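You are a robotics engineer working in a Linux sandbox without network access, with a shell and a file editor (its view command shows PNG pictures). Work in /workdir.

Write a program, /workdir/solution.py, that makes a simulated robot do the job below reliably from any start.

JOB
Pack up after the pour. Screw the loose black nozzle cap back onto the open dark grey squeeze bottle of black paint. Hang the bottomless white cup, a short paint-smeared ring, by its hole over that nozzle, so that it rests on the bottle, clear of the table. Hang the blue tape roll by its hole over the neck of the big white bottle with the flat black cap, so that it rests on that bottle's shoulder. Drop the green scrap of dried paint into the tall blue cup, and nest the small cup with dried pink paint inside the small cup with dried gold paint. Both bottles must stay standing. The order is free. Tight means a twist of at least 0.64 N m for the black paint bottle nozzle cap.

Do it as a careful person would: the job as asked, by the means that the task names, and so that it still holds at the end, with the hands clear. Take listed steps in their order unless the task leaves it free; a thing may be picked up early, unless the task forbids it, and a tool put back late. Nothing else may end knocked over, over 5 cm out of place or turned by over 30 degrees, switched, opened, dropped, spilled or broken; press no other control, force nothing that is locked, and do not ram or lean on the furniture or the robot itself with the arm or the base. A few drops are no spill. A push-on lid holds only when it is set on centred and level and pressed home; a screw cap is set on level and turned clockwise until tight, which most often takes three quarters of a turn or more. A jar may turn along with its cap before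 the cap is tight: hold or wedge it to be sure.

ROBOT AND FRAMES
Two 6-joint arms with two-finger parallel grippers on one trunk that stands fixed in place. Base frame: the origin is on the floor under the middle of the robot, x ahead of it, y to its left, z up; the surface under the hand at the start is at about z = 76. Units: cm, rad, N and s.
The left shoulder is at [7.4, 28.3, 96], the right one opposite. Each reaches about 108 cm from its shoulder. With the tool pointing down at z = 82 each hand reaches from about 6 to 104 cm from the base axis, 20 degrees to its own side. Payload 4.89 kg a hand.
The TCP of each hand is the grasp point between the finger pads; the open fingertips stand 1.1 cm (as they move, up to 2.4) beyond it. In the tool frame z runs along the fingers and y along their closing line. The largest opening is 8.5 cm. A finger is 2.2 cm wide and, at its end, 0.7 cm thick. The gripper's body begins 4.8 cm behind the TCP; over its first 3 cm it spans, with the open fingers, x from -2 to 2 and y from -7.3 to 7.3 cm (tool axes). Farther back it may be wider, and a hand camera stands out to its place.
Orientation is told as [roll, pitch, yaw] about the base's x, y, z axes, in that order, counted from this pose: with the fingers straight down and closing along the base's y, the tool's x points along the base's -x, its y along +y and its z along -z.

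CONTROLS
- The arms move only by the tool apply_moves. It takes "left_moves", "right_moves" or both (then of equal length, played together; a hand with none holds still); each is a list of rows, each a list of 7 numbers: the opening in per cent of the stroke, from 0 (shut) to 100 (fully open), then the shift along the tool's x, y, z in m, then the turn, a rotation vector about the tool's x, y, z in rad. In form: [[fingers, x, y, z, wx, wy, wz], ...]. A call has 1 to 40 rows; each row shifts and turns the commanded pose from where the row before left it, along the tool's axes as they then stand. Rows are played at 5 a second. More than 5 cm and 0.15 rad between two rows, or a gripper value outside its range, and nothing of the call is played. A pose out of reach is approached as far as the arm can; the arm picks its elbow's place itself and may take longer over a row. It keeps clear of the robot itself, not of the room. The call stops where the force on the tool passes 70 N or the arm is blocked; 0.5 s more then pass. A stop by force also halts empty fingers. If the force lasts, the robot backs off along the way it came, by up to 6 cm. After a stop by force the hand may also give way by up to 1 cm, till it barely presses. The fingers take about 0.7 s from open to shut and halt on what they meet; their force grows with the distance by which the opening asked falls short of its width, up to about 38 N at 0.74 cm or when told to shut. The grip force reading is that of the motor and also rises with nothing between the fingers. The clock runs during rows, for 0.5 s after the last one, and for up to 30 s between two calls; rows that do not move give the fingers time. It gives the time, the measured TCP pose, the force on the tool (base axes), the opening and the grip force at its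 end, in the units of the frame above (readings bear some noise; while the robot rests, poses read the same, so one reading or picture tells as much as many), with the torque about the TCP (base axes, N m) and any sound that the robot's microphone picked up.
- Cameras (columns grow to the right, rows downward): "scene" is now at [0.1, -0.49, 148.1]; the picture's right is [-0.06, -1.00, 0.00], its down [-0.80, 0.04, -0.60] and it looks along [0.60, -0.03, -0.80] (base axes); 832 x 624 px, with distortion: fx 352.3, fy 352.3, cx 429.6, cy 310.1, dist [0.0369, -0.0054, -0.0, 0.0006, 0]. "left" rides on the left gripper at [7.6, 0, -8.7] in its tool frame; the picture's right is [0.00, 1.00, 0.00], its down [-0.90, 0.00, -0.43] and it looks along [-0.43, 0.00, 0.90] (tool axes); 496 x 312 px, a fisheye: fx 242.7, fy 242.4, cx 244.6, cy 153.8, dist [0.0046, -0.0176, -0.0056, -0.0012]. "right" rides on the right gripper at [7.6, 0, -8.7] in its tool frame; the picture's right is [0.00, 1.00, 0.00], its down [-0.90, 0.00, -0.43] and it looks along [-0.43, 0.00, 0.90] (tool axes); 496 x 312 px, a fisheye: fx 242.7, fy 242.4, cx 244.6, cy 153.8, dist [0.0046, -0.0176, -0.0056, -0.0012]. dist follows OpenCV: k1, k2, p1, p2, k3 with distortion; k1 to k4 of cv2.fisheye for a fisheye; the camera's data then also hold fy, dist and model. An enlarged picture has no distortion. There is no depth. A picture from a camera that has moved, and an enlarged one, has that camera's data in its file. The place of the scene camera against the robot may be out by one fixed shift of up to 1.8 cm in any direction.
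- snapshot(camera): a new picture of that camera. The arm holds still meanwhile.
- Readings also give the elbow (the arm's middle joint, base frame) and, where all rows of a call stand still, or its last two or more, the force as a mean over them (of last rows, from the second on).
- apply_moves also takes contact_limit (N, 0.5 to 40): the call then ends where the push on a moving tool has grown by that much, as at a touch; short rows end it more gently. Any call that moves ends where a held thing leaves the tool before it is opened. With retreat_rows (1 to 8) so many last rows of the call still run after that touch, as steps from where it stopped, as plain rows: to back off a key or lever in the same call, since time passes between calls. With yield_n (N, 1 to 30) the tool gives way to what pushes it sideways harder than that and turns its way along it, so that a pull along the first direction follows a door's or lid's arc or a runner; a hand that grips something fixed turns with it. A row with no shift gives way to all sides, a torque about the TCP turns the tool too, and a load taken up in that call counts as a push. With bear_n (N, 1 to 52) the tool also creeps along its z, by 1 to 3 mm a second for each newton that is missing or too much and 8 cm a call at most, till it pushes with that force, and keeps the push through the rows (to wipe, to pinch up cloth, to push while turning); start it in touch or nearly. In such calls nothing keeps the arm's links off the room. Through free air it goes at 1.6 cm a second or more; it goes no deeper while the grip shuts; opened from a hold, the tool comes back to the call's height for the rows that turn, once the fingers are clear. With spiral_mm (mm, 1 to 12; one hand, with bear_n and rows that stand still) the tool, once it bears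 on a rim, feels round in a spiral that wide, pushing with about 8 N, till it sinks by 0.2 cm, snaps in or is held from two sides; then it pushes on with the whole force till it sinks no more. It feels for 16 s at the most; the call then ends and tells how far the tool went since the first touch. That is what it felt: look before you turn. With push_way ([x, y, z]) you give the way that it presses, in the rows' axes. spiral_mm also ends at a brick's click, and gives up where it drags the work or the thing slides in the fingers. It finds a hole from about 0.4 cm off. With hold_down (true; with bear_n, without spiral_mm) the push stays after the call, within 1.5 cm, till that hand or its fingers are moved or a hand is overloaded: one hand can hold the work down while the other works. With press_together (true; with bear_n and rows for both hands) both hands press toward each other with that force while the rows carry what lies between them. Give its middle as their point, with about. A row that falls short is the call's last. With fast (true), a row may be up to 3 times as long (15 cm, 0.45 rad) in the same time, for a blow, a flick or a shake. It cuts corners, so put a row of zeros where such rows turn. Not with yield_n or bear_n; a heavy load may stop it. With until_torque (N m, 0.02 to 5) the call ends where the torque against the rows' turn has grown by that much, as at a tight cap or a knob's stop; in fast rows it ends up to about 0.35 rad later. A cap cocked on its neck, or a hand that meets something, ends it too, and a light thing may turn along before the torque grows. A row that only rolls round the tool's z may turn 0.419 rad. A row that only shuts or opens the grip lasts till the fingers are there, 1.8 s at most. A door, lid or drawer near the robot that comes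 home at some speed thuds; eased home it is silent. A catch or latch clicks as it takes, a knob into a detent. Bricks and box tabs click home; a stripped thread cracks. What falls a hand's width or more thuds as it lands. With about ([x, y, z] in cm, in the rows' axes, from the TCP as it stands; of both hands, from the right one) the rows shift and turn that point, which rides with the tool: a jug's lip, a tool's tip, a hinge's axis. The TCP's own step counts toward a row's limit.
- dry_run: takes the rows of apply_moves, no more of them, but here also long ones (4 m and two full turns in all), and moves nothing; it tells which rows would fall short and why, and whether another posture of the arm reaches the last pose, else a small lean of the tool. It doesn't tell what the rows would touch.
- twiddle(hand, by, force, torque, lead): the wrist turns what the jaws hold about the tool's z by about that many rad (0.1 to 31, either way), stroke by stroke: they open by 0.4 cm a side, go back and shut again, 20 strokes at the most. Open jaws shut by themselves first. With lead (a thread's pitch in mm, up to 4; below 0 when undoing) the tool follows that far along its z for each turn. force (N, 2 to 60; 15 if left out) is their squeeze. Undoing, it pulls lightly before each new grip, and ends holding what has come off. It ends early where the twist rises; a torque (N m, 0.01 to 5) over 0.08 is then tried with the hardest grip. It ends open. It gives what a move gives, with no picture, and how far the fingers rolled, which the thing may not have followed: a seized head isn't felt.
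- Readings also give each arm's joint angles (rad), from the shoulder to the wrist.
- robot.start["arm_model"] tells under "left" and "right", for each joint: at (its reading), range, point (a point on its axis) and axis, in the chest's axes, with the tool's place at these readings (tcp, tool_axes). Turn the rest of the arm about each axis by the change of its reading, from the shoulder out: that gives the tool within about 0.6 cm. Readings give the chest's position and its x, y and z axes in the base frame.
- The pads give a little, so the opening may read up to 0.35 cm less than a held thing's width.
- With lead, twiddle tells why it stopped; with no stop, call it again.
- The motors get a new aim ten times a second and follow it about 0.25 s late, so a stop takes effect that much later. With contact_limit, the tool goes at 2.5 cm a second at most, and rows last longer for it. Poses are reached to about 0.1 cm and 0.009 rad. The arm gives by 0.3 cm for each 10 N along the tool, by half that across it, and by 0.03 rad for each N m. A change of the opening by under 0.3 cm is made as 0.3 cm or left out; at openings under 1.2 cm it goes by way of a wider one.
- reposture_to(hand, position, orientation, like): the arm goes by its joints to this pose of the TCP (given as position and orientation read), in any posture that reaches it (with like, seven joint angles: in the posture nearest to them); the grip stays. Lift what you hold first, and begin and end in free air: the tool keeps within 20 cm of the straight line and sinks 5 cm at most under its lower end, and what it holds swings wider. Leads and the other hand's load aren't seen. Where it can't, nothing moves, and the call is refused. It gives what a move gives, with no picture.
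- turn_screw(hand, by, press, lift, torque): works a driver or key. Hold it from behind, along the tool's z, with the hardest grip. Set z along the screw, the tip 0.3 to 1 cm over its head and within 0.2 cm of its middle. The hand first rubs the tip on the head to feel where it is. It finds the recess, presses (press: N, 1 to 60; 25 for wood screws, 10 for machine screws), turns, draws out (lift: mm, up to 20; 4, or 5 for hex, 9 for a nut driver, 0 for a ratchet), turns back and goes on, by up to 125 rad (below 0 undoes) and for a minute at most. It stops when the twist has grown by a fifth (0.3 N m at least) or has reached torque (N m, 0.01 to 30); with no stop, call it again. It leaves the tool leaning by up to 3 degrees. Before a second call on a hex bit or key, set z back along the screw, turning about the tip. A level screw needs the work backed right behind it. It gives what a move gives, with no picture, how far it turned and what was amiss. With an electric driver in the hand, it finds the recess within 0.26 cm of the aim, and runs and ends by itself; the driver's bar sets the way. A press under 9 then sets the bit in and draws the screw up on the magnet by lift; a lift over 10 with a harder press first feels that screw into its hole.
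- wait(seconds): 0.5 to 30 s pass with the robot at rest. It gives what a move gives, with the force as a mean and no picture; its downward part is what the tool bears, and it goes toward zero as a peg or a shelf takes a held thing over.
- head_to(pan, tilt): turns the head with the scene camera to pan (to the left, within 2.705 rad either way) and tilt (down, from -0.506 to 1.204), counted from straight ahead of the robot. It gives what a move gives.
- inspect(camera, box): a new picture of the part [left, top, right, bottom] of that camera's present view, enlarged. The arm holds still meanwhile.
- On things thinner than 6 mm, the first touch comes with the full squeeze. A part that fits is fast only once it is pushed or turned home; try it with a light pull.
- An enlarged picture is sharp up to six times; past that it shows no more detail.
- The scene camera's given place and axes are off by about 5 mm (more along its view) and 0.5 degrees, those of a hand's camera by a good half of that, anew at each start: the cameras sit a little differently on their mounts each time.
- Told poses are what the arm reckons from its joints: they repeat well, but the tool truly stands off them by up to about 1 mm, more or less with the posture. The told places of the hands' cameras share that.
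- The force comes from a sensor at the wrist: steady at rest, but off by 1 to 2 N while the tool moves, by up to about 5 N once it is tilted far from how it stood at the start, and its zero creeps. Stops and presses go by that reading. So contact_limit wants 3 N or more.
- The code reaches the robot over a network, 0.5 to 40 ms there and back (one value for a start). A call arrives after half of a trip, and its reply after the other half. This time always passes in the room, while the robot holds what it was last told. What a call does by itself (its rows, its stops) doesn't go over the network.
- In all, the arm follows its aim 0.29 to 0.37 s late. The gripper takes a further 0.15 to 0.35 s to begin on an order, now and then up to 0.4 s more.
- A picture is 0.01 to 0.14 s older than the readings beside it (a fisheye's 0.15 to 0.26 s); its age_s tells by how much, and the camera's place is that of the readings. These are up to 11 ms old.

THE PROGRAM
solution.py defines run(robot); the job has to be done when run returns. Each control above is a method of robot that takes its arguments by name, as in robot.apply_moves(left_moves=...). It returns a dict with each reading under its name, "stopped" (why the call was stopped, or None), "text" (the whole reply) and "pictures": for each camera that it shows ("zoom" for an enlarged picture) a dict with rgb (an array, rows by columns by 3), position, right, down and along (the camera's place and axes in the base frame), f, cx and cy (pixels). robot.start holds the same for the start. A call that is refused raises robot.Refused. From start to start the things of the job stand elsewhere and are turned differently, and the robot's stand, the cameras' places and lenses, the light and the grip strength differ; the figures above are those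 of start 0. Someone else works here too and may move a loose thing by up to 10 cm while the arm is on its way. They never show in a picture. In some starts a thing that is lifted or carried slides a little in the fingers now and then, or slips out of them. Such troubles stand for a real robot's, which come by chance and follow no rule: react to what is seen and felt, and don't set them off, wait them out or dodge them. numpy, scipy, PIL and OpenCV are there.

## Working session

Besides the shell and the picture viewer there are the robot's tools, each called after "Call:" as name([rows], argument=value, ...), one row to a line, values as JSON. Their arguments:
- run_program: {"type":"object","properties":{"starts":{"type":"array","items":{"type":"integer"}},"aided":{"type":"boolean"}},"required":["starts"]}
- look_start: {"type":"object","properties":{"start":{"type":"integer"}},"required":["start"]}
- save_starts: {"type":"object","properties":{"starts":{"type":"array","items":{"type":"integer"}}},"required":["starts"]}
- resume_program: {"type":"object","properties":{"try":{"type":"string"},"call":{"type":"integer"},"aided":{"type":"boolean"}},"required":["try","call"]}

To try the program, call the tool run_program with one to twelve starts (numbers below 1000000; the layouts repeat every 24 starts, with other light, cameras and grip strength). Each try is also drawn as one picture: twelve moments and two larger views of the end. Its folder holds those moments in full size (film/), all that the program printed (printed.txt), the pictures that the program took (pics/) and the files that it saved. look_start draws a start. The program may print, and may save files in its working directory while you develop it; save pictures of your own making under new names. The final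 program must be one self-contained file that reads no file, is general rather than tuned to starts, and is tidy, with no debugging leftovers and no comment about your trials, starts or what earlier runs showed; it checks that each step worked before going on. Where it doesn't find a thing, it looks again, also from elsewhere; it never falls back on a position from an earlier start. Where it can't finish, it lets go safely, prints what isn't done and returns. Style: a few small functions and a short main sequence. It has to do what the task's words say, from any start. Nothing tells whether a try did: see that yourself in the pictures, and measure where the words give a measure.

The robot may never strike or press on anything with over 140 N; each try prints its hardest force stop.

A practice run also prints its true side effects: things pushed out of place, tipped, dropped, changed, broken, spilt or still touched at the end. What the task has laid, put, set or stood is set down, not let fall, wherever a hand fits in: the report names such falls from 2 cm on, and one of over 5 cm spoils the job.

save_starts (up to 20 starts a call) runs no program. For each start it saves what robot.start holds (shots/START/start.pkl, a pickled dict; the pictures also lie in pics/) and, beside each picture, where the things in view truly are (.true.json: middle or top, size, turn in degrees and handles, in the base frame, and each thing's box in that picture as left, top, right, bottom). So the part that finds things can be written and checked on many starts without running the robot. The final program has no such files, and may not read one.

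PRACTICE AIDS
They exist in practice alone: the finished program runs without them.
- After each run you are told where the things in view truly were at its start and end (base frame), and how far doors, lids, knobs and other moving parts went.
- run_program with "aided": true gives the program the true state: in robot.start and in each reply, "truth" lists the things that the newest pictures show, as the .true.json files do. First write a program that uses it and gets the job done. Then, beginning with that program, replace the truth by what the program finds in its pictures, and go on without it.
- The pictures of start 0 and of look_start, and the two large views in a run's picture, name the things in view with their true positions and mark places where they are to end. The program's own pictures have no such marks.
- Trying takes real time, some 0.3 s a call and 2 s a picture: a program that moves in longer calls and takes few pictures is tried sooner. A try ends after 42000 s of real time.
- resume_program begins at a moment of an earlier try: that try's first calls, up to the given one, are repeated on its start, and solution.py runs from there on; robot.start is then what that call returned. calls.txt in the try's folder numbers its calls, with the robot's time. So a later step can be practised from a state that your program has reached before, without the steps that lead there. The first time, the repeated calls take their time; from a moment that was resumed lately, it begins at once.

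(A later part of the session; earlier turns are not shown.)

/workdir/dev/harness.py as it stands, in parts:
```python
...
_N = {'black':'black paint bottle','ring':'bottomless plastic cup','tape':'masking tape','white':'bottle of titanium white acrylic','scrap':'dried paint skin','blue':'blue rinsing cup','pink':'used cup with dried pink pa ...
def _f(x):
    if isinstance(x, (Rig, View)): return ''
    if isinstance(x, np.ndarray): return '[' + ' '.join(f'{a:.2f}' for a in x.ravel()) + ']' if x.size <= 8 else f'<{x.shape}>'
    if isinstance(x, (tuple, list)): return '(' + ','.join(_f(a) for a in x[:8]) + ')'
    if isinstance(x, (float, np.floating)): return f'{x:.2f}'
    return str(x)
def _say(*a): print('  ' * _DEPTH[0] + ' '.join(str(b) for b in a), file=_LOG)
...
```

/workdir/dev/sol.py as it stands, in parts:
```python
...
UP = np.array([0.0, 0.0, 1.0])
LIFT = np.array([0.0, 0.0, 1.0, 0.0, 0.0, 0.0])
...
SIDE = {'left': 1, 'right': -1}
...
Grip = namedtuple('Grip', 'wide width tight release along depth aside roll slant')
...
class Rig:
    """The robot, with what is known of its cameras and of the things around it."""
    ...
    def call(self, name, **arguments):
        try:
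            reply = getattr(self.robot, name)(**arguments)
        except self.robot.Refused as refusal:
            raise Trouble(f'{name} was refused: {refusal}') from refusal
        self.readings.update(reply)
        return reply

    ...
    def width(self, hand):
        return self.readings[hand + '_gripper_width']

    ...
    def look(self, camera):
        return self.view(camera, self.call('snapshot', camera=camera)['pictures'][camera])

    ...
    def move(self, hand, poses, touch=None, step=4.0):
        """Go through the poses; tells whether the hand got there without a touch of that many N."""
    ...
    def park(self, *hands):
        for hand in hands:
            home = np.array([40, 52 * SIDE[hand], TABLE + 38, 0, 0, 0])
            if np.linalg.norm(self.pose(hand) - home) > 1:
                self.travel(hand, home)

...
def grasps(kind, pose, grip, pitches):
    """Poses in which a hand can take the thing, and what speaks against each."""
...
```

```bash
cd /workdir && sed -n 680,1000p dev/sol.py
```

```text
        for camera, view, kind, pose in sightings:
            change = changes[cameras.index(camera)]
            ray = (np.r_[places[kinds.index(kind)], pose[2]] - view.place) @ view.axes - change[:3]
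            out.append(np.cross(ray - np.cross(change[3:], ray), unit((pose[:3] - view.place) @ view.axes)) / 0.08)
        return np.r_[np.ravel(out), ((old + changes) / likely).ravel()]

    start = np.r_[np.zeros(18), np.ravel([rig.things[kind][:2] for kind in kinds])]
    values = least_squares(misses, least_squares(misses, start, loss='soft_l1').x, loss='cauchy', f_scale=2).x
    rig.errors = dict(zip(cameras, old + values[:18].reshape(3, 6)))
    for kind, place in zip(kinds, values[18:].reshape(-1, 2)):
        rig.things[kind][:2] = place


def calibrate(rig):
    """Look at the same things from several sides, to learn how each camera truly sits."""
    if 'black' not in rig.things:
        raise Trouble('the black bottle is not in sight')
    views, (x, y) = [('scene', rig.look('scene'))], rig.things['black'][:2]
    for hand in SIDE:
        for back, yaw in ((0, -np.pi / 2), (14, 0), (0, np.pi / 2)):
            rig.travel(hand, np.array([x - back, y, TABLE + 28, 0, 0, yaw]))
            views.append((hand, rig.look(hand)))
        rig.park(hand)
    for radius in (5, 0.5):
        sightings = []
        for camera, view in views:
            view.correct(rig.errors[camera])
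            for kind, pose in rig.things.items():
                score, found = track(view, kind, pose, radius)
                if score > LIKELY:
                    sightings.append((camera, view, kind, found))
        adjust(rig, sightings)


# ---------------------------------------------------------------- handling

def pitch_to_right(axes):
    """The pitch at which a hand holds upright what has these axes in it."""
    return np.arctan2(axes[..., 0], -axes[..., 2])


def grasps(kind, pose, grip, pitches):
    """Poses in which a hand can take the thing, and what speaks against each."""
    axis = np.cross(pose[3:], UP) if kind == 'scrap' else pose[3:]
    poses = hand_turns(pitches, 15, np.arctan2(axis[1], axis[0]) if abs(axis[2]) < 0.98 else 0)
    poses[:, 3] = grip.roll
    axes = axes_of(poses)
    slant = {'scrap': poses[:, 4], 'black': poses[:, 4] - poses[0, 4]}.get(kind, pitch_to_right(axis @ axes))
    back = tips(grip.width) - grip.depth - 0.6 * np.sin(slant[:, None]) ** 2
    poses[:, :3] = pose[:3] + grip.along * pose[3:] - grip.aside * axes[..., 1] - back * axes[..., 2]
    lowest = (poses[:, None, :3] + hand_blocks(grip.width)[0] @ axes.transpose(0, 2, 1))[..., 2].min(1)
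    poses[:, 2] += np.maximum(bounds(kind, pose)[0] + 0.05 - lowest, 0)
    skew, slant = np.abs(axes[..., 1] @ axis), np.abs(slant) / grip.slant
    return poses, np.where((skew < 0.28) & (slant < 1), 30 * skew ** 2 + 4 * slant, np.inf)


def approach(rig, kind, hands, pitches):
    """Bring an open hand round a thing, looking again on the way in; tells which hand."""
    for _ in range(5):
        pose = rig.things[kind]
        floor = TABLE if kind == 'black' else bounds(kind, pose)[0]
        grip = GRIPS['fallen ring' if kind == 'ring' and pose[5] < 0.85 else kind]
        hand, grasp = rig.choose(hands, *grasps(kind, pose, grip, pitches), grip.wide, pose, floor)
        rig.park(*set(hands) - {hand})
        rig.grips[hand], rig.opening[hand] = grip, grip.wide
        rig.travel(hand, backed(grasp, 10))
        for back, least in ((4, SEEN), (0, 0.8 * SEEN), (0, 0.6 * SEEN)):
            view = rig.look(hand)
            score, seen = loosen(view, kind, relocate(rig, view, kind))
            if score < least:
                break
            shift, turned = seen[:3] - rig.things[kind][:3], abs(seen[3:] @ pose[3:]) < 0.97
            rig.things[kind], grasp = seen, grasp + np.r_[shift, 0, 0, 0]
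            if turned or np.linalg.norm(shift) > (1.2 if back else 0.7) or not rig.move(hand, [backed(grasp, back)], 4, 0.5):
                break
        else:
            return hand
        rig.move(hand, [backed(rig.pose(hand), max(10 - (grasp - rig.pose(hand))[:3] @ axes_of(grasp)[:, 2], 0))])
        if score < least:
            raise Trouble(f'lost sight of the {kind}')
    raise Trouble(f'could not get round the {kind}')


def pick(rig, kind, hands=tuple(SIDE), pitches=PITCHES):
    """Take a thing and lift it; tells in which hand."""
    hand = approach(rig, kind, hands, pitches)
    rig.fingers(hand, rig.grips[hand].tight)
    rig.loads[hand] = kind, to_hand(rig.pose(hand), rig.things.pop(kind))
    if not holds(rig, hand):
        raise Trouble(f'the fingers missed the {kind}')
    rig.move(hand, [rig.pose(hand) + 6 * LIFT], step=2)
    return hand


def holds(rig, hand):
    return hand in rig.loads and rig.width(hand) > rig.grips[hand].width / 4 and rig.readings[hand + '_gripper_force'] > 0.9


def see_load(rig, hand):
    """Measure how the load sits in the fingers; returns the view with the load left out."""
    view, (kind, held), axes = rig.look(hand), rig.loads[hand], axes_of(rig.pose(hand)).T
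    pose = to_world(rig.pose(hand), held)
    if kind == 'scrap':
        score, pose = track(view, kind, pose, 1)
    else:
        spread = np.block([[axes * [[0.5], [0.1], [0.5]], 0 * axes], [0 * axes, axes * [[0.03], [0.15], [0.03]]]])
        give = 1 - rig.width(hand) / rig.grips[hand].width if rig.grips[hand].tight else 0
        squeeze = np.eye(3) - give * np.outer(axes[1], axes[1])
        fits = [view.refine(kind, pose, size * spread, squeeze) for size in (0.2, 0.5, 1, 1, 1.5, 2)]
        score, pose = max(fits, key=lambda fit: fit[0] - 0.04 * np.linalg.norm(fit[1][:3] - pose[:3]))
    if score < SEEN:
        raise Trouble(f'the {kind} is not seen in the fingers')
    rig.loads[hand] = kind, to_hand(rig.pose(hand), pose)
    view.hide_thing(kind, pose)
    return view


def placings(rig, hand, middle, yaws):
    """Poses of the hand that bring its load's middle there, as upright as the hand can hold it."""
    kind, held = rig.loads[hand]
    pitch = 0 if kind == 'scrap' else np.clip(pitch_to_right(held[3:]), -0.8, 0.8)
    poses = np.array([(0, 0, 0, rig.grips[hand].roll, pitch, yaw) for yaw in yaws])
    poses[:, :3] = middle - axes_of(poses) @ held[:3]
    return poses


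def let_go(rig, hand):
    kind, held = rig.loads.pop(hand)
    rig.things[kind] = to_world(rig.pose(hand), held)
    rig.fingers(hand, rig.grips[hand].release)
    rig.move(hand, [rig.pose(hand) + 8 * LIFT], step=2)


def deliver(rig, hand):
    """Set the load on or into the thing where it belongs."""
    kind = rig.loads[hand][0]
    goal = GOALS[kind]
    for _ in range(5):
        base = rig.things[goal.base]
        poses = placings(rig, hand, np.r_[base[:2], TABLE + goal.height], np.radians(range(0, 360, 15)))
        pose = rig.choose([hand], poses, 0 * poses[:, 0], rig.grips[hand].release, base, TABLE)[1]
        rig.travel(hand, pose + 8 * LIFT + goal.ahead * np.array([np.cos(pose[5]), np.sin(pose[5]), 0, 0, 0, 0]))
        view = see_load(rig, hand)
        score, seen = relocate(rig, view, goal.base)
        if score < SEEN:
            raise Trouble(f'lost sight of the {goal.base}')
        rig.things[goal.base] = seen
        if np.linalg.norm(seen[:2] - base[:2]) > 1.5:
            continue
        pose = placings(rig, hand, np.r_[seen[:2], TABLE + goal.height], [pose[5]])[0]
        rig.move(hand, [pose + 7 * LIFT], step=2)
        if rig.move(hand, [pose + 1.6 * LIFT], 3, 0.5):
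            rig.move(hand, [pose], 3, 0.3)
        if kind == 'cap' and goal.play < rig.pose(hand)[2] - pose[2] < 1.6:
            rig.call('apply_moves', **{hand + '_moves': [[0] * 7] * 5}, bear_n=10, spiral_mm=5)
        if rig.pose(hand)[2] < pose[2] + goal.play:
            return let_go(rig, hand)
        rig.move(hand, [pose + 8 * LIFT], step=2)
    raise Trouble(f'the {kind} would not go down')


def crowding(rig, spots, spared=None):
    """What speaks against a thing lying at each spot of the table: other things and the table's edges."""
    outside = np.abs(spots[:, :2] - [rig.wall - 17, rig.things['black'][1]]) - [8, 32]
    return 3 * np.maximum(outside, 0).sum(1) - np.minimum(rig.gaps(spots, spared), 10)


def put_down(rig, hand):
    """Set the load on a free patch of the table, as upright as the hand can turn it; the cap goes on the left."""
    kind, held = rig.loads[hand]
    sides = rig.things['black'][1] + np.arange(20 if kind == 'cap' else -32, 33, 4)
    spots = np.array([(rig.wall - back, y, 0) for back in (23, 19, 15, 11) for y in sides])
    costs = crowding(rig, spots) + 0.03 * np.linalg.norm(spots[:, :2] - rig.pose(hand)[:2], axis=1)
    poses = np.vstack([placings(rig, hand, spot, np.radians(range(0, 360, 30))) for spot in spots])
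    poses[:, 2] += TABLE - bounds(kind, to_world(poses[0], held))[0]
    pose = rig.choose([hand], poses, np.repeat(costs, 12), rig.grips[hand].release, None, TABLE)[1]
    rig.travel(hand, pose + 5 * LIFT)
    rig.move(hand, [pose], 3, 0.4)
    let_go(rig, hand)


def nudge(rig, kind):
    """Push a thing that no hand can take toward free table, with shut fingers."""
    pose, ways, turns = rig.things[kind], leaning([90]), hand_turns((-55, -40, -20, 0), 30)
    foot, _, radius = bounds(kind, pose)
    if foot > TABLE + 0.4:
        raise Trouble(f'the {kind} can be neither taken nor pushed')
    costs = crowding(rig, pose[:3] + 6 * ways, pose) + 5 * np.maximum(radius - rig.gaps(pose[:3] + 3 * ways, pose), 0)
    turns[:, :3] = np.r_[pose[:2], TABLE + 0.15] - axes_of(turns) @ [-1.1, 0, tips(0)]
    pushes = np.repeat(np.c_[ways, 0 * ways], len(turns), 0)
    poses = np.tile(turns, (len(ways), 1)) - (radius + 2.3) * pushes
    room = np.min([rig.room(hand, poses + far * pushes, 0, pose) for hand in SIDE for far in (3.5, 7)], 0)
    costs = np.repeat(costs, len(turns)) + np.where(room > 0, np.maximum(2 - room, 0) ** 2, np.inf)
    hand, start = rig.choose(SIDE, poses, costs, 0, None, TABLE)
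    push = pushes[np.abs(poses - start)[:, :5].sum(1).argmin()]
    rig.park(*set(SIDE) - {hand})
    rig.fingers(hand, 0)
    rig.travel(hand, backed(start, 10))
    if rig.move(hand, [start], 5, 0.5):
        rig.move(hand, [start + 7 * push], 8, 0.4)
    rig.move(hand, [backed(rig.pose(hand), 10)], step=2)


def free_hands(rig):
    """After trouble: set down what is still held, open the hands and draw them back."""
    rig.call('wait', seconds=1.5)
    for hand in sorted(SIDE, key=lambda hand: -rig.pose(hand)[2]):
        with noting(f'the load of the {hand} hand'):
            if holds(rig, hand):
                rig.move(hand, [rig.pose(hand) + 4 * LIFT], step=2)
                put_down(rig, hand)
        rig.loads.pop(hand, None)
        with noting(f'drawing the {hand} hand back'):
            if rig.pose(hand)[2] < TABLE + 33:
                rig.fingers(hand, rig.width(hand) + 2)
                rig.move(hand, [backed(rig.pose(hand), 8)], 5, 0.5)
        with noting(f'parking the {hand} hand'):
            rig.park(hand)


def in_place(rig, kind):
    goal, pose = GOALS[kind], rig.things[kind]
    miss = pose[:3] - np.r_[rig.things[goal.base][:2], TABLE + goal.height]
    return np.linalg.norm(miss) < goal.play + 0.3 and abs(pose[5]) > np.cos(goal.play / 3.5)


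def arrived(rig, kind):
    """Look whether a thing is where it belongs, in a cup from above; if it sits askew there, note how."""
    goal = GOALS[kind]
    rig.things.pop(kind, None)
    view = overview(rig)
    middle = np.r_[rig.things[goal.base][:2], TABLE + goal.height]
    if goal.base in CUPS:
        hand = 'left' if middle[1] > 0 else 'right'
        rig.opening[hand] = 8.5
        rig.travel(hand, np.r_[middle + [goal.ahead + 2, 0, 14], 0, 0, 0])
        view = rig.look(hand)
    else:
        view = rig.zoom(view, middle)
    if kind == 'scrap':
        return search_scrap(view, middle[:2], middle[:2], TABLE + 1.2)[0] > SEEN / 2
    score, pose = track(view, kind, np.r_[middle, UP], goal.play)
    if score < LIKELY:
        askew = [(0, 0, middle[2] + rise, *axis) for rise in (0.7, 2, 3.3) for axis in leaning((20, 40, 60))]
        askew = loosen(view, kind, track(view, kind, np.r_[middle, UP], 2, askew))
        score, pose = askew if askew[0] > max(score + 0.1, LIKELY) else (score, pose)
    if score > SEEN:
        rig.things[kind] = pose
    return score > SEEN and in_place(rig, kind)


def screw_on(rig):
    """Hold the black bottle with the right hand; set the cap on it and turn it tight with the left."""
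    approach(rig, 'black', ['right'], (-65, -55))
    rig.fingers('right', GRIPS['black'].tight)
    if not in_place(rig, 'cap'):
        deliver(rig, pick(rig, 'cap', ['left'], [0]))
    grasp = np.r_[rig.things['cap'][:2], TABLE + GOALS['cap'].height + 0.1, 0, 0, 0]
    rig.opening['left'] = GRIPS['cap'].wide
    rig.travel('left', grasp + 8 * LIFT)
    if not rig.move('left', [grasp], 4, 0.5):
        raise Trouble('the fingers met the cap')
    reply = rig.call('twiddle', hand='left', by=12, force=20, torque=0.85, lead=3)
    rig.tight = 'torque asked for' in reply['text']
    for hand in SIDE:
        rig.fingers(hand, 8.5)
        rig.move(hand, [backed(rig.pose(hand), 10)], step=2)
        rig.park(hand)


def shift(rig, kind):
    """Take a thing to where it belongs, or first to where it stands upright and free."""
    if kind == 'cap' and rig.things[kind][5] > 0.97:
        try:
            return screw_on(rig)
        except Cramped:
            free_hands(rig)
    try:
        hand = pick(rig, kind)
    except Cramped:
        return nudge(rig, kind)
    askew = kind != 'scrap' and abs(pitch_to_right(rig.loads[hand][1][3:])) > 0.82
    if askew or kind == 'cap' or rig.grips[hand] != GRIPS[kind]:
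        return put_down(rig, hand)
    return deliver(rig, hand)


def bring(rig, kind):
    """Do one part of the job, over again after trouble; tells whether it is done."""
    for attempt in range(9):
        try:
            if attempt == 0 or kind not in rig.things:
                survey(rig, [kind], lost=attempt > 0)
            if kind not in rig.things or GOALS[kind].base not in rig.things:
                return False
            shift(rig, kind)
        except Trouble as trouble:
            print(f'Trouble with the {kind}: {trouble}.')
            free_hands(rig)
        if arrived(rig, kind) and (rig.tight or kind != 'cap'):
            return True
    return False


def run(robot):
    rig, undone = Rig(robot), list(GOALS)
    try:
        face_table(rig)
        survey(rig, [kind for kind in SHAPES if kind not in ('ring', 'scrap')])
        calibrate(rig)
        for kind in GOALS:
            if GOALS[kind].base not in undone and bring(rig, kind):
                undone.remove(kind)
        rig.park(*SIDE)
    except Trouble as trouble:
        print(f'Giving up: {trouble}.')
        free_hands(rig)
    print('Not done: ' + ', '.join(undone) if undone else 'All done.')
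```

```bash
cd /workdir && cat dev/harness.py dev/drops.py dev/build.sh dev/show.sh dev/story.py dev/ed.py dev/dbg.py dev/x_crack.py
```

```text
# ======== practice harness (not part of the final program) ========
import sys, time, pickle, functools, traceback
_LOG = open('log.txt', 'w', buffering=1); _DEPTH = [0]; _T = {}; _CALLS = [0]; _RIG = []
_N = {'black':'black paint bottle','ring':'bottomless plastic cup','tape':'masking tape','white':'bottle of titanium white acrylic','scrap':'dried paint skin','blue':'blue rinsing cup','pink':'used cup with dried pink paint','gold':'used cup with dried gold paint','cap':'black paint bottle nozzle cap'}
def _f(x):
    if isinstance(x, (Rig, View)): return ''
    if isinstance(x, np.ndarray): return '[' + ' '.join(f'{a:.2f}' for a in x.ravel()) + ']' if x.size <= 8 else f'<{x.shape}>'
    if isinstance(x, (tuple, list)): return '(' + ','.join(_f(a) for a in x[:8]) + ')'
    if isinstance(x, (float, np.floating)): return f'{x:.2f}'
    return str(x)
def _say(*a): print('  ' * _DEPTH[0] + ' '.join(str(b) for b in a), file=_LOG)
def _err(kind, pose):
    t = _T.get(_N.get(kind))
    if t is None or pose is None: return ''
    d = pose[:3] - t['centre']; return f"ERR {_f(d)} tilt {np.degrees(np.arccos(np.clip(pose[5],-1,1))):.0f}/{t['tilt']}"
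def _trace(name, quiet=False):
    fn = globals()[name]
    @functools.wraps(fn)
    def g(*a, **k):
        if not quiet: _say(f'{name}', _f([b for b in a if not isinstance(b, (Rig, View))]), f"#{_CALLS[0]} t={_RIG[0].readings['time']:.0f}" if _RIG else '')
        _DEPTH[0] += not quiet
        try: r = fn(*a, **k)
        except Exception as e: _say('!!', name, repr(e)); raise
        finally: _DEPTH[0] -= not quiet
        if quiet: _say(name, a[1] if name == 'loosen' else a[2], _f(r), _err(a[1] if name == 'loosen' else a[2], r[1]))
        elif name == 'see_load': k_, h_ = a[0].loads[a[1]]; _say('  held', _f(h_), _err(k_, to_world(a[0].pose(a[1]), h_)))
        elif name == 'survey' and len(a[1]) == 1:
            t = _T.get(_N[a[1][0]]); b = _T[_N['black']]['centre']
            if t: _say('  TRUE', a[1][0], f"rel {t['centre'][0] - b[0]:.1f} {t['centre'][1] - b[1]:.1f} z {t['centre'][2]} tilt {t['tilt']}", 'found', _err(a[1][0], a[0].things.get(a[1][0])))
        elif name == 'calibrate':
            for c, e in a[0].errors.items(): _say('  cam', c, _f(e[:3]), _f(np.degrees(e[3:])))
            for k_, p in a[0].things.items(): _say('  ', k_, _f(p[:3]), _err(k_, p))
        elif r is not None: _say('  ->', _f(r))
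        return r
    globals()[name] = g
for _n in 'survey calibrate nudge approach pick see_load deliver put_down free_hands arrived bring screw_on let_go'.split(): _trace(_n)
for _n in 'hunt loosen confirm'.split(): _trace(_n, True)
_track0 = track
def track(view, kind, pose, radius, others=()):
    r = _track0(view, kind, pose, radius, others)
    if sys._getframe(1).f_code.co_name not in ('calibrate', 'overview'): _say('track', kind, radius, _f(r), _err(kind, r[1]))
    return r
_call0 = Rig.call
def _call(self, name, **a):
    if not _RIG: _RIG.append(self)
    r = _call0(self, name, **a); _CALLS[0] += 1
    for t in r.get('truth', []) or []: _T[t['name']] = t
    hand = a.get('hand') or ('left' if 'left_moves' in a else 'right')
    if name in ('snapshot', 'inspect'):
        pickle.dump((r, dict(_T), {k: v for k, v in self.readings.items() if k not in ('pictures', 'truth')}, self.errors, self.things, self.loads, self.wall, self.tints, {h: tuple(g) for h, g in self.grips.items()}), open(f'c{_CALLS[0]:03d}_{a["camera"]}_{sys._getframe(2).f_code.co_name}.pkl', 'wb'))
    elif name == 'dry_run':
        if 'every row' not in r['text']: _say('dry', r['text'][:110].replace('\n', ' '))
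    elif name in ('apply_moves', 'twiddle'):
        _say(f'#{_CALLS[0]}', sys._getframe(1).f_code.co_name, hand, _f(self.pose(hand)), 'w', self.width(hand), r[hand + '_gripper_force'], 'F', r[hand + '_wrist_force'], (r['stopped'] or '')[:60],
             *[l[:90] for l in r['text'].split('\n') if not l.startswith(('left', 'right', 'chest', 'head', 'time', 'stopped: the force on the tool ch'))])
    return r
Rig.call = _call
_choose0 = Rig.choose
def _choose(self, *a):
    r = _choose0(self, *a); _say('choose', _f(r), 'room', _f(self.room(r[0], r[1][None], a[3], a[4])), 'wall', _f(self.wall)); return r
Rig.choose = _choose
_run0 = run
def run(robot):
    t0, c0 = time.time(), time.process_time()
    try: _run0(robot)
    except Exception: traceback.print_exc(file=_LOG); raise
    finally: _say('real', round(time.time() - t0), 'cpu', round(time.process_time() - c0), 'robot', _RIG[0].readings['time'])

# ---- forced drops (practice only)
_DROP = set(DROPKINDS); _DR = []
_travel0 = Rig.travel
def _travel(self, hand, goal):
    kind = self.loads[hand][0] if hand in self.loads else None
    if kind in _DROP and sys._getframe(1).f_code.co_name == 'deliver':
        if not _DR: _DR.append(np.random.default_rng(int(self.robot.start['pictures']['scene']['rgb'].astype(int).sum()) + DROPSEED))
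        _DROP.discard(kind)
        way = between([self.pose(hand), *self.route(hand, goal)], 2)
        n = int(_DR[0].integers(1, len(way)))
        self.move(hand, list(way[1:n + 1]))
        was = self.opening[hand]
        self.fingers(hand, self.width(hand) + 1.5); self.call('wait', seconds=0.6); self.fingers(hand, was)
        _say('FORCED DROP', kind, n, len(way), _f(self.pose(hand)))
        raise Trouble('forced drop')
    return _travel0(self, hand, goal)
Rig.travel = _travel
#!/bin/sh
# build.sh [kinds to drop, comma separated] [seed]
cd /workdir
cat dev/sol.py dev/harness.py > solution.py
if [ -n "$1" ]; then echo "DROPKINDS = '$1'.split(','); DROPSEED = ${2:-0}" >> solution.py; cat dev/drops.py >> solution.py; fi
python3 -m py_compile solution.py
#!/bin/sh
# condensed log: show.sh rundir [from] [to]
grep -v -E "^ *(#[0-9]+ move .* F \[[^]]*\] *(stops so far.*)?$|loosen|dry )" $1/log.txt | sed -e 's/ 0.00 0.00 1.00\]/]/; s/-0.00/0/g; s/0\.00/0/g; s/ tilt 0\/0//; s/stopped in row [0-9]* ([a-z]* hand): the force on the tool changed.*/TOUCH/' | sed -e "s/ stops so far.*//" | cut -c1-170 | sed -n "${2:-1},${3:-400}p"
"""One line per job part: the steps taken."""
import sys,re,glob
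for d in sorted(sum([glob.glob(a) for a in sys.argv[1:]],[]),key=lambda d:int(d.split('start')[-1])):
    lines=[]
    for l in open(d+'/log.txt'):
        s=l.strip(); ind=(len(l)-len(l.lstrip()))//2
        if s.startswith('bring'): lines.append([s.split()[1].strip('()')+s.split()[2]]); n=0; last=None
        elif s.startswith('real'): tail=s
        elif not lines: continue
        elif s.startswith('TRUE'):
            n+=1
            m=re.match(r'TRUE \w+ rel (\S+) (\S+) z (\S+) tilt (\S+) found ?(.*)',s); e=re.search(r'\[(.*)\] tilt (\d+)',m[5])
            err='NOTFOUND' if not e else ('' if max(abs(float(x)) for x in e[1].split())<1.2 and (abs(int(e[2])-float(m[4]))<20 or 'scrap' in s) else f'WRONG[{e[1]}]t{e[2]}')
            if n>1 or err: lines[-1].append(f'@({m[1]},{m[2]},{m[3]},t{m[4]}){err}')
        elif s.startswith('FORCED'): lines[-1].append('DROP')
        elif s.startswith('!!'):
            t=re.search(r"\((.*)\)",s)[1].strip('\'"')
            if t!=last and 'forced' not in t: lines[-1].append('!'+t.replace('the ','')[:34]+('' if len(t)<38 else '~'+t[-22:]))
            last=t; continue
        elif re.match(r'(nudge|put_down|deliver|screw_on|drag) ',s): lines[-1].append(s.split()[0]+s.split()[-2])
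        elif s.startswith('->') and ind==1: lines[-1].append('OK' if 'True' in s else 'FAIL')
        last=None
    print('==',d,tail)
    for l in lines:
        if any(x[0] in '!@DF' for x in l[1:]): print('  ',' '.join(l))
P='/workdir/dev/sol.py'
class E:
    def __init__(e,p=P): e.p=p; e.s=open(p).read()
    def rep(e,a,b):
        assert e.s.count(a)==1,(e.s.count(a),a); e.s=e.s.replace(a,b)
    def block(e,start,end,new):
        i=e.s.index(start); j=e.s.index(end,i+1) if end else len(e.s); e.s=e.s[:i]+new+e.s[j:]
    def func(e,name,new):
        import re
        m=re.search(r'^( *)def '+name+r'\(',e.s,re.M); ind=m.group(1)
        n=re.compile(r'\n+(?='+(ind+r'(def |@)|' if ind else '')+r'[^ \n])').search(e.s,m.end())
        e.s=e.s[:m.start()]+new.strip('\n')+(e.s[n.start():] if n else '\n')
    def save(e): open(e.p,'w').write(e.s)
import sys, pickle, numpy as np, cv2, glob
sys.path.insert(0, '/workdir/dev')
import sol
from sol import *
N = {'black':'black paint bottle','ring':'bottomless plastic cup','tape':'masking tape','white':'bottle of titanium white acrylic','scrap':'dried paint skin','blue':'blue rinsing cup','pink':'used cup with dried pink paint','gold':'used cup with dried gold paint','cap':'black paint bottle nozzle cap'}
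class R:
    start = {}
def load(path):
    reply, truth, readings, errors, things, loads, wall, *more = pickle.load(open(path, 'rb'))
    camera = path.split('/')[-1].split('_')[1]
    rig = Rig(R); rig.readings = readings; rig.errors = errors; rig.things = things; rig.loads = loads; rig.wall = wall
    if more: rig.tints, rig.grips = more[0], {h: Grip(*g) for h, g in more[1].items()}
    rig.call = lambda *a, **k: reply
    return rig, camera, {k: truth[n] for k, n in N.items() if n in truth}, reply
def draw(view, items, scale=2):
    im = cv2.resize(view.picture['rgb'], None, fx=scale, fy=scale, interpolation=cv2.INTER_CUBIC)
    for kind, pose, col in items:
        way = unit(view.place - pose[:3]); axis = pose[3:]; d = np.linalg.norm(view.place - pose[:3])
        side = unit(np.cross(axis, way + 1e-6)); fr = np.stack([np.cross(side, axis), side, axis])
        pts, n, _ = template(kind, float(np.arcsin(np.clip(way @ axis, -1, 1))), float(d))
        u, v = view.project(pose[:3] + pts[:n] @ fr)
        for a, b in zip(u, v): cv2.circle(im, (int((a + .5) * scale), int((b + .5) * scale)), 1, col, -1)
    return im
def save(path, ims, cols=2):
    h = max(i.shape[0] for i in ims); w = max(i.shape[1] for i in ims)
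    out = np.zeros((h * ((len(ims) + cols - 1) // cols), w * cols, 3), np.uint8)
    for i, im in enumerate(ims): out[i // cols * h:i // cols * h + im.shape[0], i % cols * w:i % cols * w + im.shape[1]] = im
    cv2.imwrite(path, out[..., ::-1])

def run(robot):
    rig = Rig(robot); rig.call('head_to', pan=0, tilt=0.9); rig.park(*SIDE); rig.look('scene')
    def grip(hand, w):
        rig.opening[hand] = w
        r = rig.call('apply_moves', **{hand + '_moves': [[w / 8.5 * 100] + [0] * 6] * 2})
        return f"{rig.width(hand)}/{r[hand + '_gripper_force']}" + ('L' if r['stopped'] else '') + (' CRACK' if 'crack' in r['text'] else '')
    def at(kind): return np.array(_T[_N[kind]]['centre'])
    for kind, hand, yaw in (('gold', 'right', 0.5), ('pink', 'right', 0.46)):
        pose = np.r_[at(kind) + [0, 0, 3.35], 0, 0, yaw]
        rig.opening[hand] = 8.5
        rig.move(hand, [pose * [1, 1, 0, 1, 1, 1] + 112 * LIFT, pose + 4 * LIFT]); rig.move(hand, [pose], 4, 0.5)
        for steps in ((6.6, 5.8), (5.8,), (6.6, 5.6), (5.6,)):
            out = []
            for i in range(6):
                for w in steps: s = grip(hand, w)
                out.append(s); grip(hand, 8.5)
            _say('RES', kind, steps, *out)
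        rig.move(hand, [pose * [1, 1, 0, 0, 0, 0] + 114 * LIFT]); rig.park(hand)
```

```bash
cd /workdir && grep -h RES runs/025_*/log.txt runs/026_*/log.txt | cut -c1-220; ls runs/026_start33 runs/026_start33/film; cat runs/026_start33/printed.txt | head; df -h . | tail -1; du -sh runs
```

```text
RES black asked 0.00 w 4.48 g 35.1
RES weight [-0.2, -0.5, -3.8]
RES {'name': 'black paint bottle', 'centre': [39.9, 15.0, 89.4], 'size': [7.5, 7.5, 20.8], 'yaw': -90.0, 'tilt': 0, 'foot_top_z': [79.0, 99.8]}
RES {'name': 'black paint bottle', 'centre': [40.0, 15.0, 86.4], 'size': [7.5, 7.5, 20.8], 'yaw': -90.0, 'tilt': 0, 'foot_top_z': [76.0, 96.8]}
RES white asked 0.00 w 3.36 g 34.2
RES weight [0.4, -0.2, -11.7]
RES {'name': 'bottle of titanium white acrylic', 'centre': [41.9, -5.0, 91.4], 'size': [8.0, 8.0, 24.8], 'yaw': -90.0, 'tilt': 0, 'foot_top_z': [79.0, 103.8]}
RES {'name': 'bottle of titanium white acrylic', 'centre': [42.0, -5.0, 88.4], 'size': [8.0, 8.0, 24.8], 'yaw': -90.0, 'tilt': 0, 'foot_top_z': [76.0, 100.8]}
RES blue asked 0.00 w 0.56 g 33.1
RES weight [0.3, -1.3, -0.5]
RES {'name': 'blue rinsing cup', 'centre': [42.0, 30.0, 84.5], 'size': [8.9, 8.7, 11.0], 'yaw': -90.0, 'tilt': 0, 'foot_top_z': [78.9, 90.0]}
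RES {'name': 'blue rinsing cup', 'centre': [42.1, 30.0, 81.5], 'size': [8.9, 8.7, 11.0], 'yaw': -90.0, 'tilt': 0, 'foot_top_z': [76.0, 87.0]}
RES pink asked 6.00 w 6.12 g 2.5
RES pink asked 5.90 w 6.08 g 4.7
RES pink asked 5.80 w 6.04 g 5.0
RES pink asked 5.70 w 6.0 g 6.6
RES pink asked 5.60 w 5.96 g 8.5
RES pink asked 5.60 w 5.96 g 8.0
RES pink asked 5.60 w 5.96 g 7.8
RES pink asked 5.50 w 5.92 g 9.8
RES pink asked 5.40 w 5.88 g 12.0
RES pink asked 5.30 w 5.8 g 12.7
RES pink asked 5.20 w 5.68 g 13.6
RES pink asked 5.00 w 5.52 g 14.4
RES pink asked 4.70 w 5.28 g 15.8 CRACK
RES gold asked 6.00 w 6.12 g 2.6
RES gold asked 5.90 w 6.08 g 4.8
RES gold asked 5.80 w 6.04 g 5.5
RES gold asked 5.70 w 6.0 g 6.6
RES gold asked 5.60 w 5.96 g 8.6
RES gold asked 5.60 w 5.96 g 8.5
RES gold asked 5.60 w 5.96 g 8.4
RES gold asked 5.50 w 5.92 g 10.8
RES gold asked 5.40 w 5.88 g 12.0
RES gold asked 5.30 w 5.8 g 12.6
RES gold asked 5.20 w 5.68 g 13.5
RES gold asked 5.00 w 5.52 g 14.9
RES gold asked 4.70 w 5.32 g 16.3 CRACK
RES black asked 0.00 w 4.49 g 36.6
RES weight [0.0, 0.4, -3.9]
RES {'name': 'black paint bottle', 'centre': [50.0, 10.0, 88.7], 'size': [7.5, 7.5, 20.8], 'yaw': -90.0, 'tilt': 0, 'foot_top_z': [78.2, 99.1]}
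RES {'name': 'black paint bottle', 'centre': [50.1, 10.1, 86.4], 'size': [7.5, 7.5, 20.8], 'yaw': -90.0, 'tilt': 0, 'foot_top_z': [76.0, 96.8]}
RES white asked 0.00 w 3.35 g 36.6
RES weight [-0.2, 0.5, -11.9]
RES {'name': 'bottle of titanium white acrylic', 'centre': [52.1, -10.0, 91.4], 'size': [8.0, 8.0, 24.8], 'yaw': -90.0, 'tilt': 0, 'foot_top_z': [79.0, 103.8]}
RES {'name': 'bottle of titanium white acrylic', 'centre': [52.0, -9.9, 88.4], 'size': [8.0, 8.0, 24.8], 'yaw': -90.0, 'tilt': 0, 'foot_top_z': [76.0, 100.8]}
RES blue asked 0.00 w 0.56 g 34.7
RES weight [0.3, -0.2, -0.4]
RES {'name': 'blue rinsing cup', 'centre': [52.0, 25.0, 84.5], 'size': [8.9, 8.7, 11.0], 'yaw': -89.0, 'tilt': 0, 'foot_top_z': [78.9, 90.0]}
RES {'name': 'blue rinsing cup', 'centre': [52.0, 24.9, 81.5], 'size': [8.9, 8.7, 11.0], 'yaw': -89.0, 'tilt': 0, 'foot_top_z': [76.0, 87.0]}
RES pink asked 6.00 w 6.12 g 2.5
RES pink asked 5.90 w 6.08 g 4.9
RES pink asked 5.80 w 6.04 g 5.4
RES pink asked 5.70 w 5.95 g 7.9
RES pink asked 5.60 w 5.92 g 10.5
RES pink asked 5.60 w 5.84 g 10.2
RES pink asked 5.60 w 5.88 g 8.0
RES pink asked 5.50 w 5.8 g 12.7
RES pink asked 5.40 w 5.68 g 10.5
RES pink asked 5.30 w 5.64 g 14.3
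RES pink asked 5.20 w 5.56 g 14.9
RES pink asked 5.00 w 5.36 g 14.7 CRACK
RES gold asked 6.00 w 6.08 g 0.0
RES gold asked 5.90 w 5.95 g 0.7
RES gold asked 5.80 w 5.84 g 4.1
RES gold asked 5.70 w 5.8 g 4.5
RES gold asked 5.60 w 5.8 g 5.8
RES gold asked 5.60 w 5.64 g 0.1 CRACK
RES gold (6.6, 5.8) 5.95/2.5L 6.01/4.8 6.01/7.6L 6.8/0.1L 5.88/1.4 5.84/0.0L CRACK
RES gold (5.8,) 5.84/0.0 5.84/0.1 5.84/0.0 5.84/0.0 5.84/0.0 5.84/0.0
RES gold (6.6, 5.6) 5.84/1.4L 5.68/0.0 5.68/0.8 5.68/0.9 5.68/0.9 5.68/0.7
RES gold (5.6,) 5.68/0.7 5.68/0.2 5.68/0.2 5.68/0.9 5.68/1.0 5.68/0.9
RES pink (6.6, 5.8) 5.84/0.0L CRACK 5.84/0.0 5.84/0.0 5.84/0.1 5.84/0.0 5.84/0.1
RES pink (5.8,) 5.84/0.1 5.84/0.1 5.84/0.1 5.84/0.1 5.84/0.0 5.84/0.0
RES pink (6.6, 5.6) 5.64/0.1L 5.64/0.1 5.64/0.1 5.64/0.0 5.64/0.1 5.64/0.1
RES pink (5.6,) 5.64/0.1 5.64/0.1 5.64/0.0 5.64/0.1 5.64/0.1 5.64/0.0
RES gold (6.6, 5.8) 6.04/5.9 6.0/7.6 6.04/6.2 6.0/6.5 6.04/6.4 6.0/6.9
RES gold (5.8,) 6.8/1.8 6.0/4.1 5.92/5.5 5.96/6.0 5.96/5.1 5.96/4.6
RES gold (6.6, 5.6) 5.84/9.1 5.88/9.6 5.84/9.0 5.84/8.7 5.84/9.4 5.88/9.5
RES gold (5.6,) 5.88/9.6 5.88/9.6 5.84/9.4 5.84/9.1 5.88/9.7 5.84/9.7
RES pink (6.6, 5.8) 5.84/0.1L 5.88/1.0 5.88/0.6 5.88/1.0 5.88/0.8 5.88/0.4
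RES pink (5.8,) 5.88/0.9 5.88/0.4 5.88/1.3 5.88/0.7 5.88/1.1 5.88/0.8
RES pink (6.6, 5.6) 5.68/3.5L CRACK 5.64/0.1L 5.64/0.2 5.64/0.1 5.64/0.4 5.64/0.7
RES pink (5.6,) 5.68/0.3 5.68/0.2 5.68/0.6 5.68/0.3 5.64/0.7 5.64/0.6
runs/026_start33:
c004_scene_run.pkl
calls.txt
film
film.png
log.txt
pics
printed.txt
solution.py

runs/026_start33/film:
00_0s.png
01_14s.png
02_29s.png
03_49s.png
04_67s.png
05_86s.png
06_97s.png
07_117s.png
08_139s.png
09_165s.png
10_196s.png
11_226s.png
/dev/vda        252G  6.4G   75G   8% /
4.9G	runs
```

```bash
cd /workdir && cat shots/0/pics/*scene*.true.json 2>/dev/null | head -c 3500 || ls shots/0; ls shots | tr '\n' ' '
```

```text
{"time_s": 0.0, "things": [{"name": "black paint bottle", "centre": [40.0, 10.0, 86.4], "size": [7.5, 7.5, 20.8], "yaw": -90.0, "tilt": 0, "foot_top_z": [76.0, 96.8], "box": [346, 296, 392, 374]}, {"name": "bottomless plastic cup", "centre": [85.0, 10.0, 86.8], "size": [6.7, 6.7, 3.9], "yaw": -90.0, "tilt": 0, "foot_top_z": [84.9, 88.8], "box": [366, 189, 390, 214]}, {"name": "masking tape", "centre": [35.0, -27.0, 77.2], "size": [11.2, 11.2, 2.5], "yaw": -90.0, "tilt": 0, "foot_top_z": [76.0, 78.5], "box": [514, 345, 569, 397]}, {"name": "bottle of titanium white acrylic", "centre": [42.0, -10.0, 88.4], "size": [8.0, 8.0, 24.8], "yaw": -90.0, "tilt": 0, "foot_top_z": [76.0, 100.8], "box": [444, 277, 490, 362]}, {"name": "dried paint skin", "centre": [28.9, 21.9, 76.6], "size": [5.0, 3.1, 1.3], "yaw": 0.0, "tilt": 0, "foot_top_z": [76.0, 77.3], "box": [309, 395, 321, 421]}, {"name": "blue rinsing cup", "centre": [42.0, 25.0, 81.5], "size": [8.9, 8.7, 11.0], "yaw": -90.0, "tilt": 0, "foot_top_z": [76.0, 87.0], "box": [276, 313, 325, 367]}, {"name": "used cup with dried pink paint", "centre": [29.0, 2.0, 79.0], "size":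 [6.3, 6.1, 6.1], "yaw": -90.0, "tilt": 0, "foot_top_z": [76.0, 82.1], "box": [394, 377, 426, 414]}, {"name": "used cup with dried gold paint", "centre": [29.0, -12.0, 79.0], "size": [6.3, 6.1, 6.1], "yaw": -90.0, "tilt": 0, "foot_top_z": [76.0, 82.1], "box": [464, 374, 496, 410]}, {"name": "titanium white acrylic cap", "centre": [42.0, -10.0, 100.3], "size": [3.4, 3.4, 1.6], "yaw": -90.0, "tilt": 0, "foot_top_z": [99.5, 101.1], "box": [461, 270, 480, 289]}, {"name": "black paint bottle nozzle cap", "centre": [39.0, 38.0, 78.3], "size": [5.1, 5.1, 4.6], "yaw": -90.0, "tilt": 0, "foot_top_z": [76.0, 80.6], "box": [236, 357, 263, 381]}]}0 1 10 11 12 13 14 15 16 17 18 19 2 20 21 22 23 24 25 26 27 28 29 3 30 31 32 33 34 35 36 37 38 39 4 5 6 7 8 9 
```

```bash
cd /workdir && grep -n "'pink'" dev/sol_v2.py | head -8; cat > dev/x_crack.py <<'EOF'

def run(robot):
    rig = Rig(robot); rig.call('head_to', pan=0, tilt=0.9); rig.park(*SIDE); rig.look('scene')
    def grip(hand, w):
        rig.opening[hand] = w
        r = rig.call('apply_moves', **{hand + '_moves': [[w / 8.5 * 100] + [0] * 6] * 2})
        return f"{rig.width(hand)}/{r[hand + '_gripper_force']}/z{r[hand + '_wrist_force'][2]}" + ('L' if r['stopped'] else '') + (' CRACK' if 'crack' in r['text'] else '')
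    def at(kind): return np.array(_T[_N[kind]]['centre'])
    wall = Grip(3, 0.6, 0, 1.5, 2.4, 0.6, 2.9, 0.14, 0.6)
    for kind, hand, yaws in (('gold', 'right', (0.5, -0.6)), ('pink', 'right', (0.46, 1.3)), ('pink', 'left', (-0.5, 0.3))):
      for yaw in yaws:
        rig.look('scene')
        poses, costs = grasps(kind, np.r_[at(kind), UP], wall, [0])
        i = np.abs((poses[:, 5] - yaw + np.pi) % (2 * np.pi) - np.pi).argmin()
        pose = np.r_[poses[i, :5], (poses[i, 5] + np.pi) % (2 * np.pi) - np.pi]
        rig.opening[hand] = 3
        rig.move(hand, [pose * [1, 1, 0, 1, 1, 1] + 112 * LIFT, pose + 4 * LIFT]); rig.move(hand, [pose], 4, 0.5)
        out = []
        for i in range(4):
            out.append(grip(hand, 0)); grip(hand, 3)
        out.append(grip(hand, 0))
        rig.move(hand, [pose + 4 * LIFT]); rig.look(hand)
        _say('RES', kind, hand, _f(pose), *out, _T[_N[kind]])
        rig.move(hand, [pose], 3, 0.3); grip(hand, 1.5)
        rig.move(hand, [pose * [1, 1, 0, 0, 0, 0] + 114 * LIFT])
      rig.park(hand)
EOF
cat dev/sol.py dev/harness.py dev/x_crack.py > solution.py
```

```text
22:CUPS = ('blue', 'gold', 'pink')
35:    'pink': [(0, 0, 'grey'), (2.2, 0, 'grey'), (3, 5.8, 'grey'), (3.08, 5.95, 'pink'), (2.05, 0.2, 'pink'), (0, 0.2, '')],
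43:FALLEN = {'cap': (91, 127), 'ring': (99, 180), 'pink': (81, 180), 'tape': (90,)}
50:    'grey': ((0.1, -0.05, -0.3), (0.25, 0.25, 0.5)), 'pink': ((0.85, 0.55, -0.7), (0.3, 0.22, 0.7)),
59:    'pink': Grip(8.5, 6.1, 5.6, 2.7, 0.6, 0, 2.4), 'tape': Grip(4.5, 1.95, 0, 0.6, 0.65, 4.7, 0.8),
67:    'pink': Goal('gold', 5, 0.8, 7.5, 3), 'tape': Goal('white', 21.9, 1.9, 2.6, 0),
```

Call:
run_program(starts=[33,46], aided=true)

```text
start 33: the program ran to its end; ended at 198 s after 109 calls; force stops 0; side effects: none; picture: runs/027_start33/film.png
truly, at the start (base frame, cm): black paint bottle middle [50.0, 10.0, 86.4], turned -90.0 degrees; bottomless plastic cup middle [95.0, 10.0, 86.8], turned -90.0 degrees; masking tape middle [45.0, -27.0, 77.2], turned -90.0 degrees; bottle of titanium white acrylic middle [52.0, -10.0, 88.4], turned -90.0 degrees; dried paint skin middle [38.9, 21.9, 76.6], turned 0.0 degrees; blue rinsing cup middle [52.0, 25.0, 81.5], turned -90.0 degrees; used cup with dried pink paint middle [39.0, 2.0, 79.0], turned -90.0 degrees; used cup with dried gold paint middle [39.0, -12.0, 79.0], turned -90.0 degrees; titanium white acrylic cap middle [52.0, -10.0, 100.3], turned -90.0 degrees; black paint bottle nozzle cap middle [49.0, 38.0, 78.3], turned -90.0 degrees
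truly, at the end (base frame, cm): black paint bottle middle [50.0, 10.0, 86.4], turned -90.0 degrees; bottomless plastic cup middle [95.0, 10.0, 86.8], turned -90.0 degrees; masking tape middle [45.0, -27.0, 77.2], turned -90.0 degrees; bottle of titanium white acrylic middle [52.0, -10.0, 88.4], turned -90.0 degrees; dried paint skin middle [38.9, 21.9, 76.6], turned 0.0 degrees; blue rinsing cup middle [52.0, 25.0, 81.5], turned -90.0 degrees; used cup with dried pink paint middle [39.3, 1.1, 79.0], turned -92.0 degrees; used cup with dried gold paint middle [44.0, -9.6, 79.0], turned -90.0 degrees; black paint bottle nozzle cap middle [49.0, 38.0, 78.3], turned -90.0 degrees

start 46: the program ran to its end; ended at 192 s after 109 calls; force stops 0; side effects: none; picture: runs/027_start46/film.png
truly, at the start (base frame, cm): black paint bottle middle [45.0, 0.0, 86.4], turned -90.0 degrees; bottomless plastic cup middle [90.0, 0.0, 86.8], turned -90.0 degrees; masking tape middle [40.0, -37.0, 77.2], turned -90.0 degrees; bottle of titanium white acrylic middle [47.0, -20.0, 88.4], turned -90.0 degrees; dried paint skin middle [33.9, 11.9, 76.6], turned 0.0 degrees; blue rinsing cup middle [47.0, 15.0, 81.5], turned -90.0 degrees; used cup with dried pink paint middle [34.0, -8.0, 79.0], turned -90.0 degrees; used cup with dried gold paint middle [34.0, -22.0, 79.0], turned -90.0 degrees; titanium white acrylic cap middle [47.0, -20.0, 100.3], turned -90.0 degrees
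truly, at the end (base frame, cm): black paint bottle middle [45.0, 0.0, 86.4], turned -90.0 degrees; bottomless plastic cup middle [90.0, 0.0, 86.8], turned -90.0 degrees; masking tape middle [40.0, -37.0, 77.2], turned -90.0 degrees; bottle of titanium white acrylic middle [47.0, -20.0, 88.4], turned -90.0 degrees; dried paint skin middle [33.9, 11.9, 76.6], turned 0.0 degrees; blue rinsing cup middle [47.0, 15.0, 81.5], turned -90.0 degrees; used cup with dried pink paint middle [34.3, -8.7, 79.0], turned -90.0 degrees; used cup with dried gold paint middle [34.1, -22.6, 79.0], turned -94.0 degrees; titanium white acrylic cap middle [47.0, -20.0, 100.3], turned -90.0 degrees; black paint bottle nozzle cap middle [44.0, 28.0, 78.3], turned -90.0 degrees; white mixing cup middle [65.0, -66.0, 80.8], turned -90.0 degrees
```

```bash
cd /workdir && grep -h RES runs/027_*/log.txt | sed -e "s/'name': '[^']*', //; s/'box.*//" | cut -c1-300
```

```text
RES gold right [40.56 -14.71 82.79 0.14 0.00 0.52] 0.0/29.7/z0.7 0.0/29.3/z0.7 0.0/30.1/z0.6 0.0/29.6/z0.6 0.0/29.3/z0.6 {'centre': [44.1, -9.5, 79.0], 'size': [6.3, 6.1, 6.1], 'yaw': -89.0, 'tilt': 0, 'foot_top_z': [76.0, 82.1]}
RES gold right [42.54 -12.21 82.79 0.14 0.00 -0.52] 0.56/35.2/z1.7 0.56/34.9/z3.2 0.56/35.2/z2.3 0.56/35.5/z1.8 0.56/35.0/z2.1 {'centre': [43.9, -9.7, 82.9], 'size': [6.3, 6.1, 6.1], 'yaw': -90.0, 'tilt': 2, 'foot_top_z': [79.8, 86.1]}
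RES pink right [40.56 -0.71 82.79 0.14 0.00 0.52] 0.56/35.0/z2.7 0.56/34.5/z2.6 0.56/34.6/z2.2 0.56/34.8/z2.2 0.56/34.4/z2.5 {'centre': [39.0, 1.8, 83.0], 'size': [6.3, 6.1, 6.1], 'yaw': -91.0, 'tilt': 1, 'foot_top_z': [79.9, 86.1]}
RES pink right [42.22 0.89 82.79 0.14 0.00 1.31] 0.56/34.6/z2.1 0.52/34.7/z1.8 0.52/35.1/z1.6 0.52/34.8/z1.9 0.52/34.9/z1.7 {'centre': [39.4, 1.6, 82.9], 'size': [6.3, 6.1, 6.1], 'yaw': -92.0, 'tilt': 2, 'foot_top_z': [79.7, 86.0]}
RES pink left [37.94 -1.11 82.79 0.14 0.00 -0.52] 0.56/34.8/z2.1 0.56/35.2/z1.8 0.56/35.0/z2.2 0.56/34.7/z1.9 0.56/34.9/z1.7 {'centre': [39.4, 1.4, 82.9], 'size': [6.3, 6.1, 6.1], 'yaw': -92.0, 'tilt': 2, 'foot_top_z': [79.7, 86.0]}
RES pink left [40.11 -1.62 82.79 0.14 0.00 0.26] 0.56/35.0/z2.0 0.56/35.0/z1.6 0.56/35.4/z2.4 0.56/35.2/z1.6 0.56/35.1/z1.2 {'centre': [39.3, 1.2, 82.9], 'size': [6.3, 6.1, 6.1], 'yaw': -93.0, 'tilt': 2, 'foot_top_z': [79.8, 86.0]}
RES gold right [35.56 -24.71 82.79 0.14 0.00 0.52] 0.56/37.1/z2.0 0.56/37.0/z2.2 0.56/36.8/z2.0 0.56/36.7/z1.7 0.56/37.0/z0.6 {'centre': [34.1, -22.3, 83.1], 'size': [6.3, 6.1, 6.1], 'yaw': -91.0, 'tilt': 2, 'foot_top_z': [80.0, 86.3]}
RES gold right [32.64 -25.01 82.79 0.14 0.00 -0.52] 0.56/36.6/z1.3 0.56/36.8/z3.4 0.56/37.3/z0.9 0.56/36.6/z1.7 0.56/36.9/z2.2 {'centre': [34.0, -22.4, 82.9], 'size': [6.3, 6.1, 6.1], 'yaw': -94.0, 'tilt': 1, 'foot_top_z': [79.8, 86.0]}
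RES pink right [35.56 -10.71 82.79 0.14 0.00 0.52] 0.56/37.2/z2.5 0.56/37.4/z2.3 0.56/36.8/z1.9 0.56/37.3/z1.7 0.56/37.0/z2.1 {'centre': [34.1, -8.3, 83.0], 'size': [6.3, 6.1, 6.1], 'yaw': -90.0, 'tilt': 2, 'foot_top_z': [79.8, 86.1]}
RES pink right [37.12 -9.01 82.79 0.14 0.00 1.31] 0.56/36.9/z2.6 0.56/36.6/z2.7 0.56/36.5/z1.9 0.56/37.1/z3.3 0.56/37.1/z1.8 {'centre': [34.2, -8.3, 82.9], 'size': [6.3, 6.1, 6.1], 'yaw': -92.0, 'tilt': 1, 'foot_top_z': [79.8, 86.0]}
RES pink left [32.84 -10.91 82.79 0.14 0.00 -0.52] 0.56/36.8/z2.4 0.56/36.5/z2.0 0.56/37.0/z2.4 0.56/37.1/z2.0 0.56/37.5/z1.8 {'centre': [34.3, -8.3, 82.9], 'size': [6.3, 6.1, 6.1], 'yaw': -91.0, 'tilt': 2, 'foot_top_z': [79.8, 86.1]}
RES pink left [35.11 -11.52 82.79 0.14 0.00 0.26] 0.56/37.2/z2.2 0.56/37.3/z2.1 0.56/37.2/z2.0 0.56/37.0/z1.6 0.56/37.5/z2.1 {'centre': [34.3, -8.7, 82.9], 'size': [6.3, 6.1, 6.1], 'yaw': -90.0, 'tilt': 1, 'foot_top_z': [79.8, 86.1]}
```

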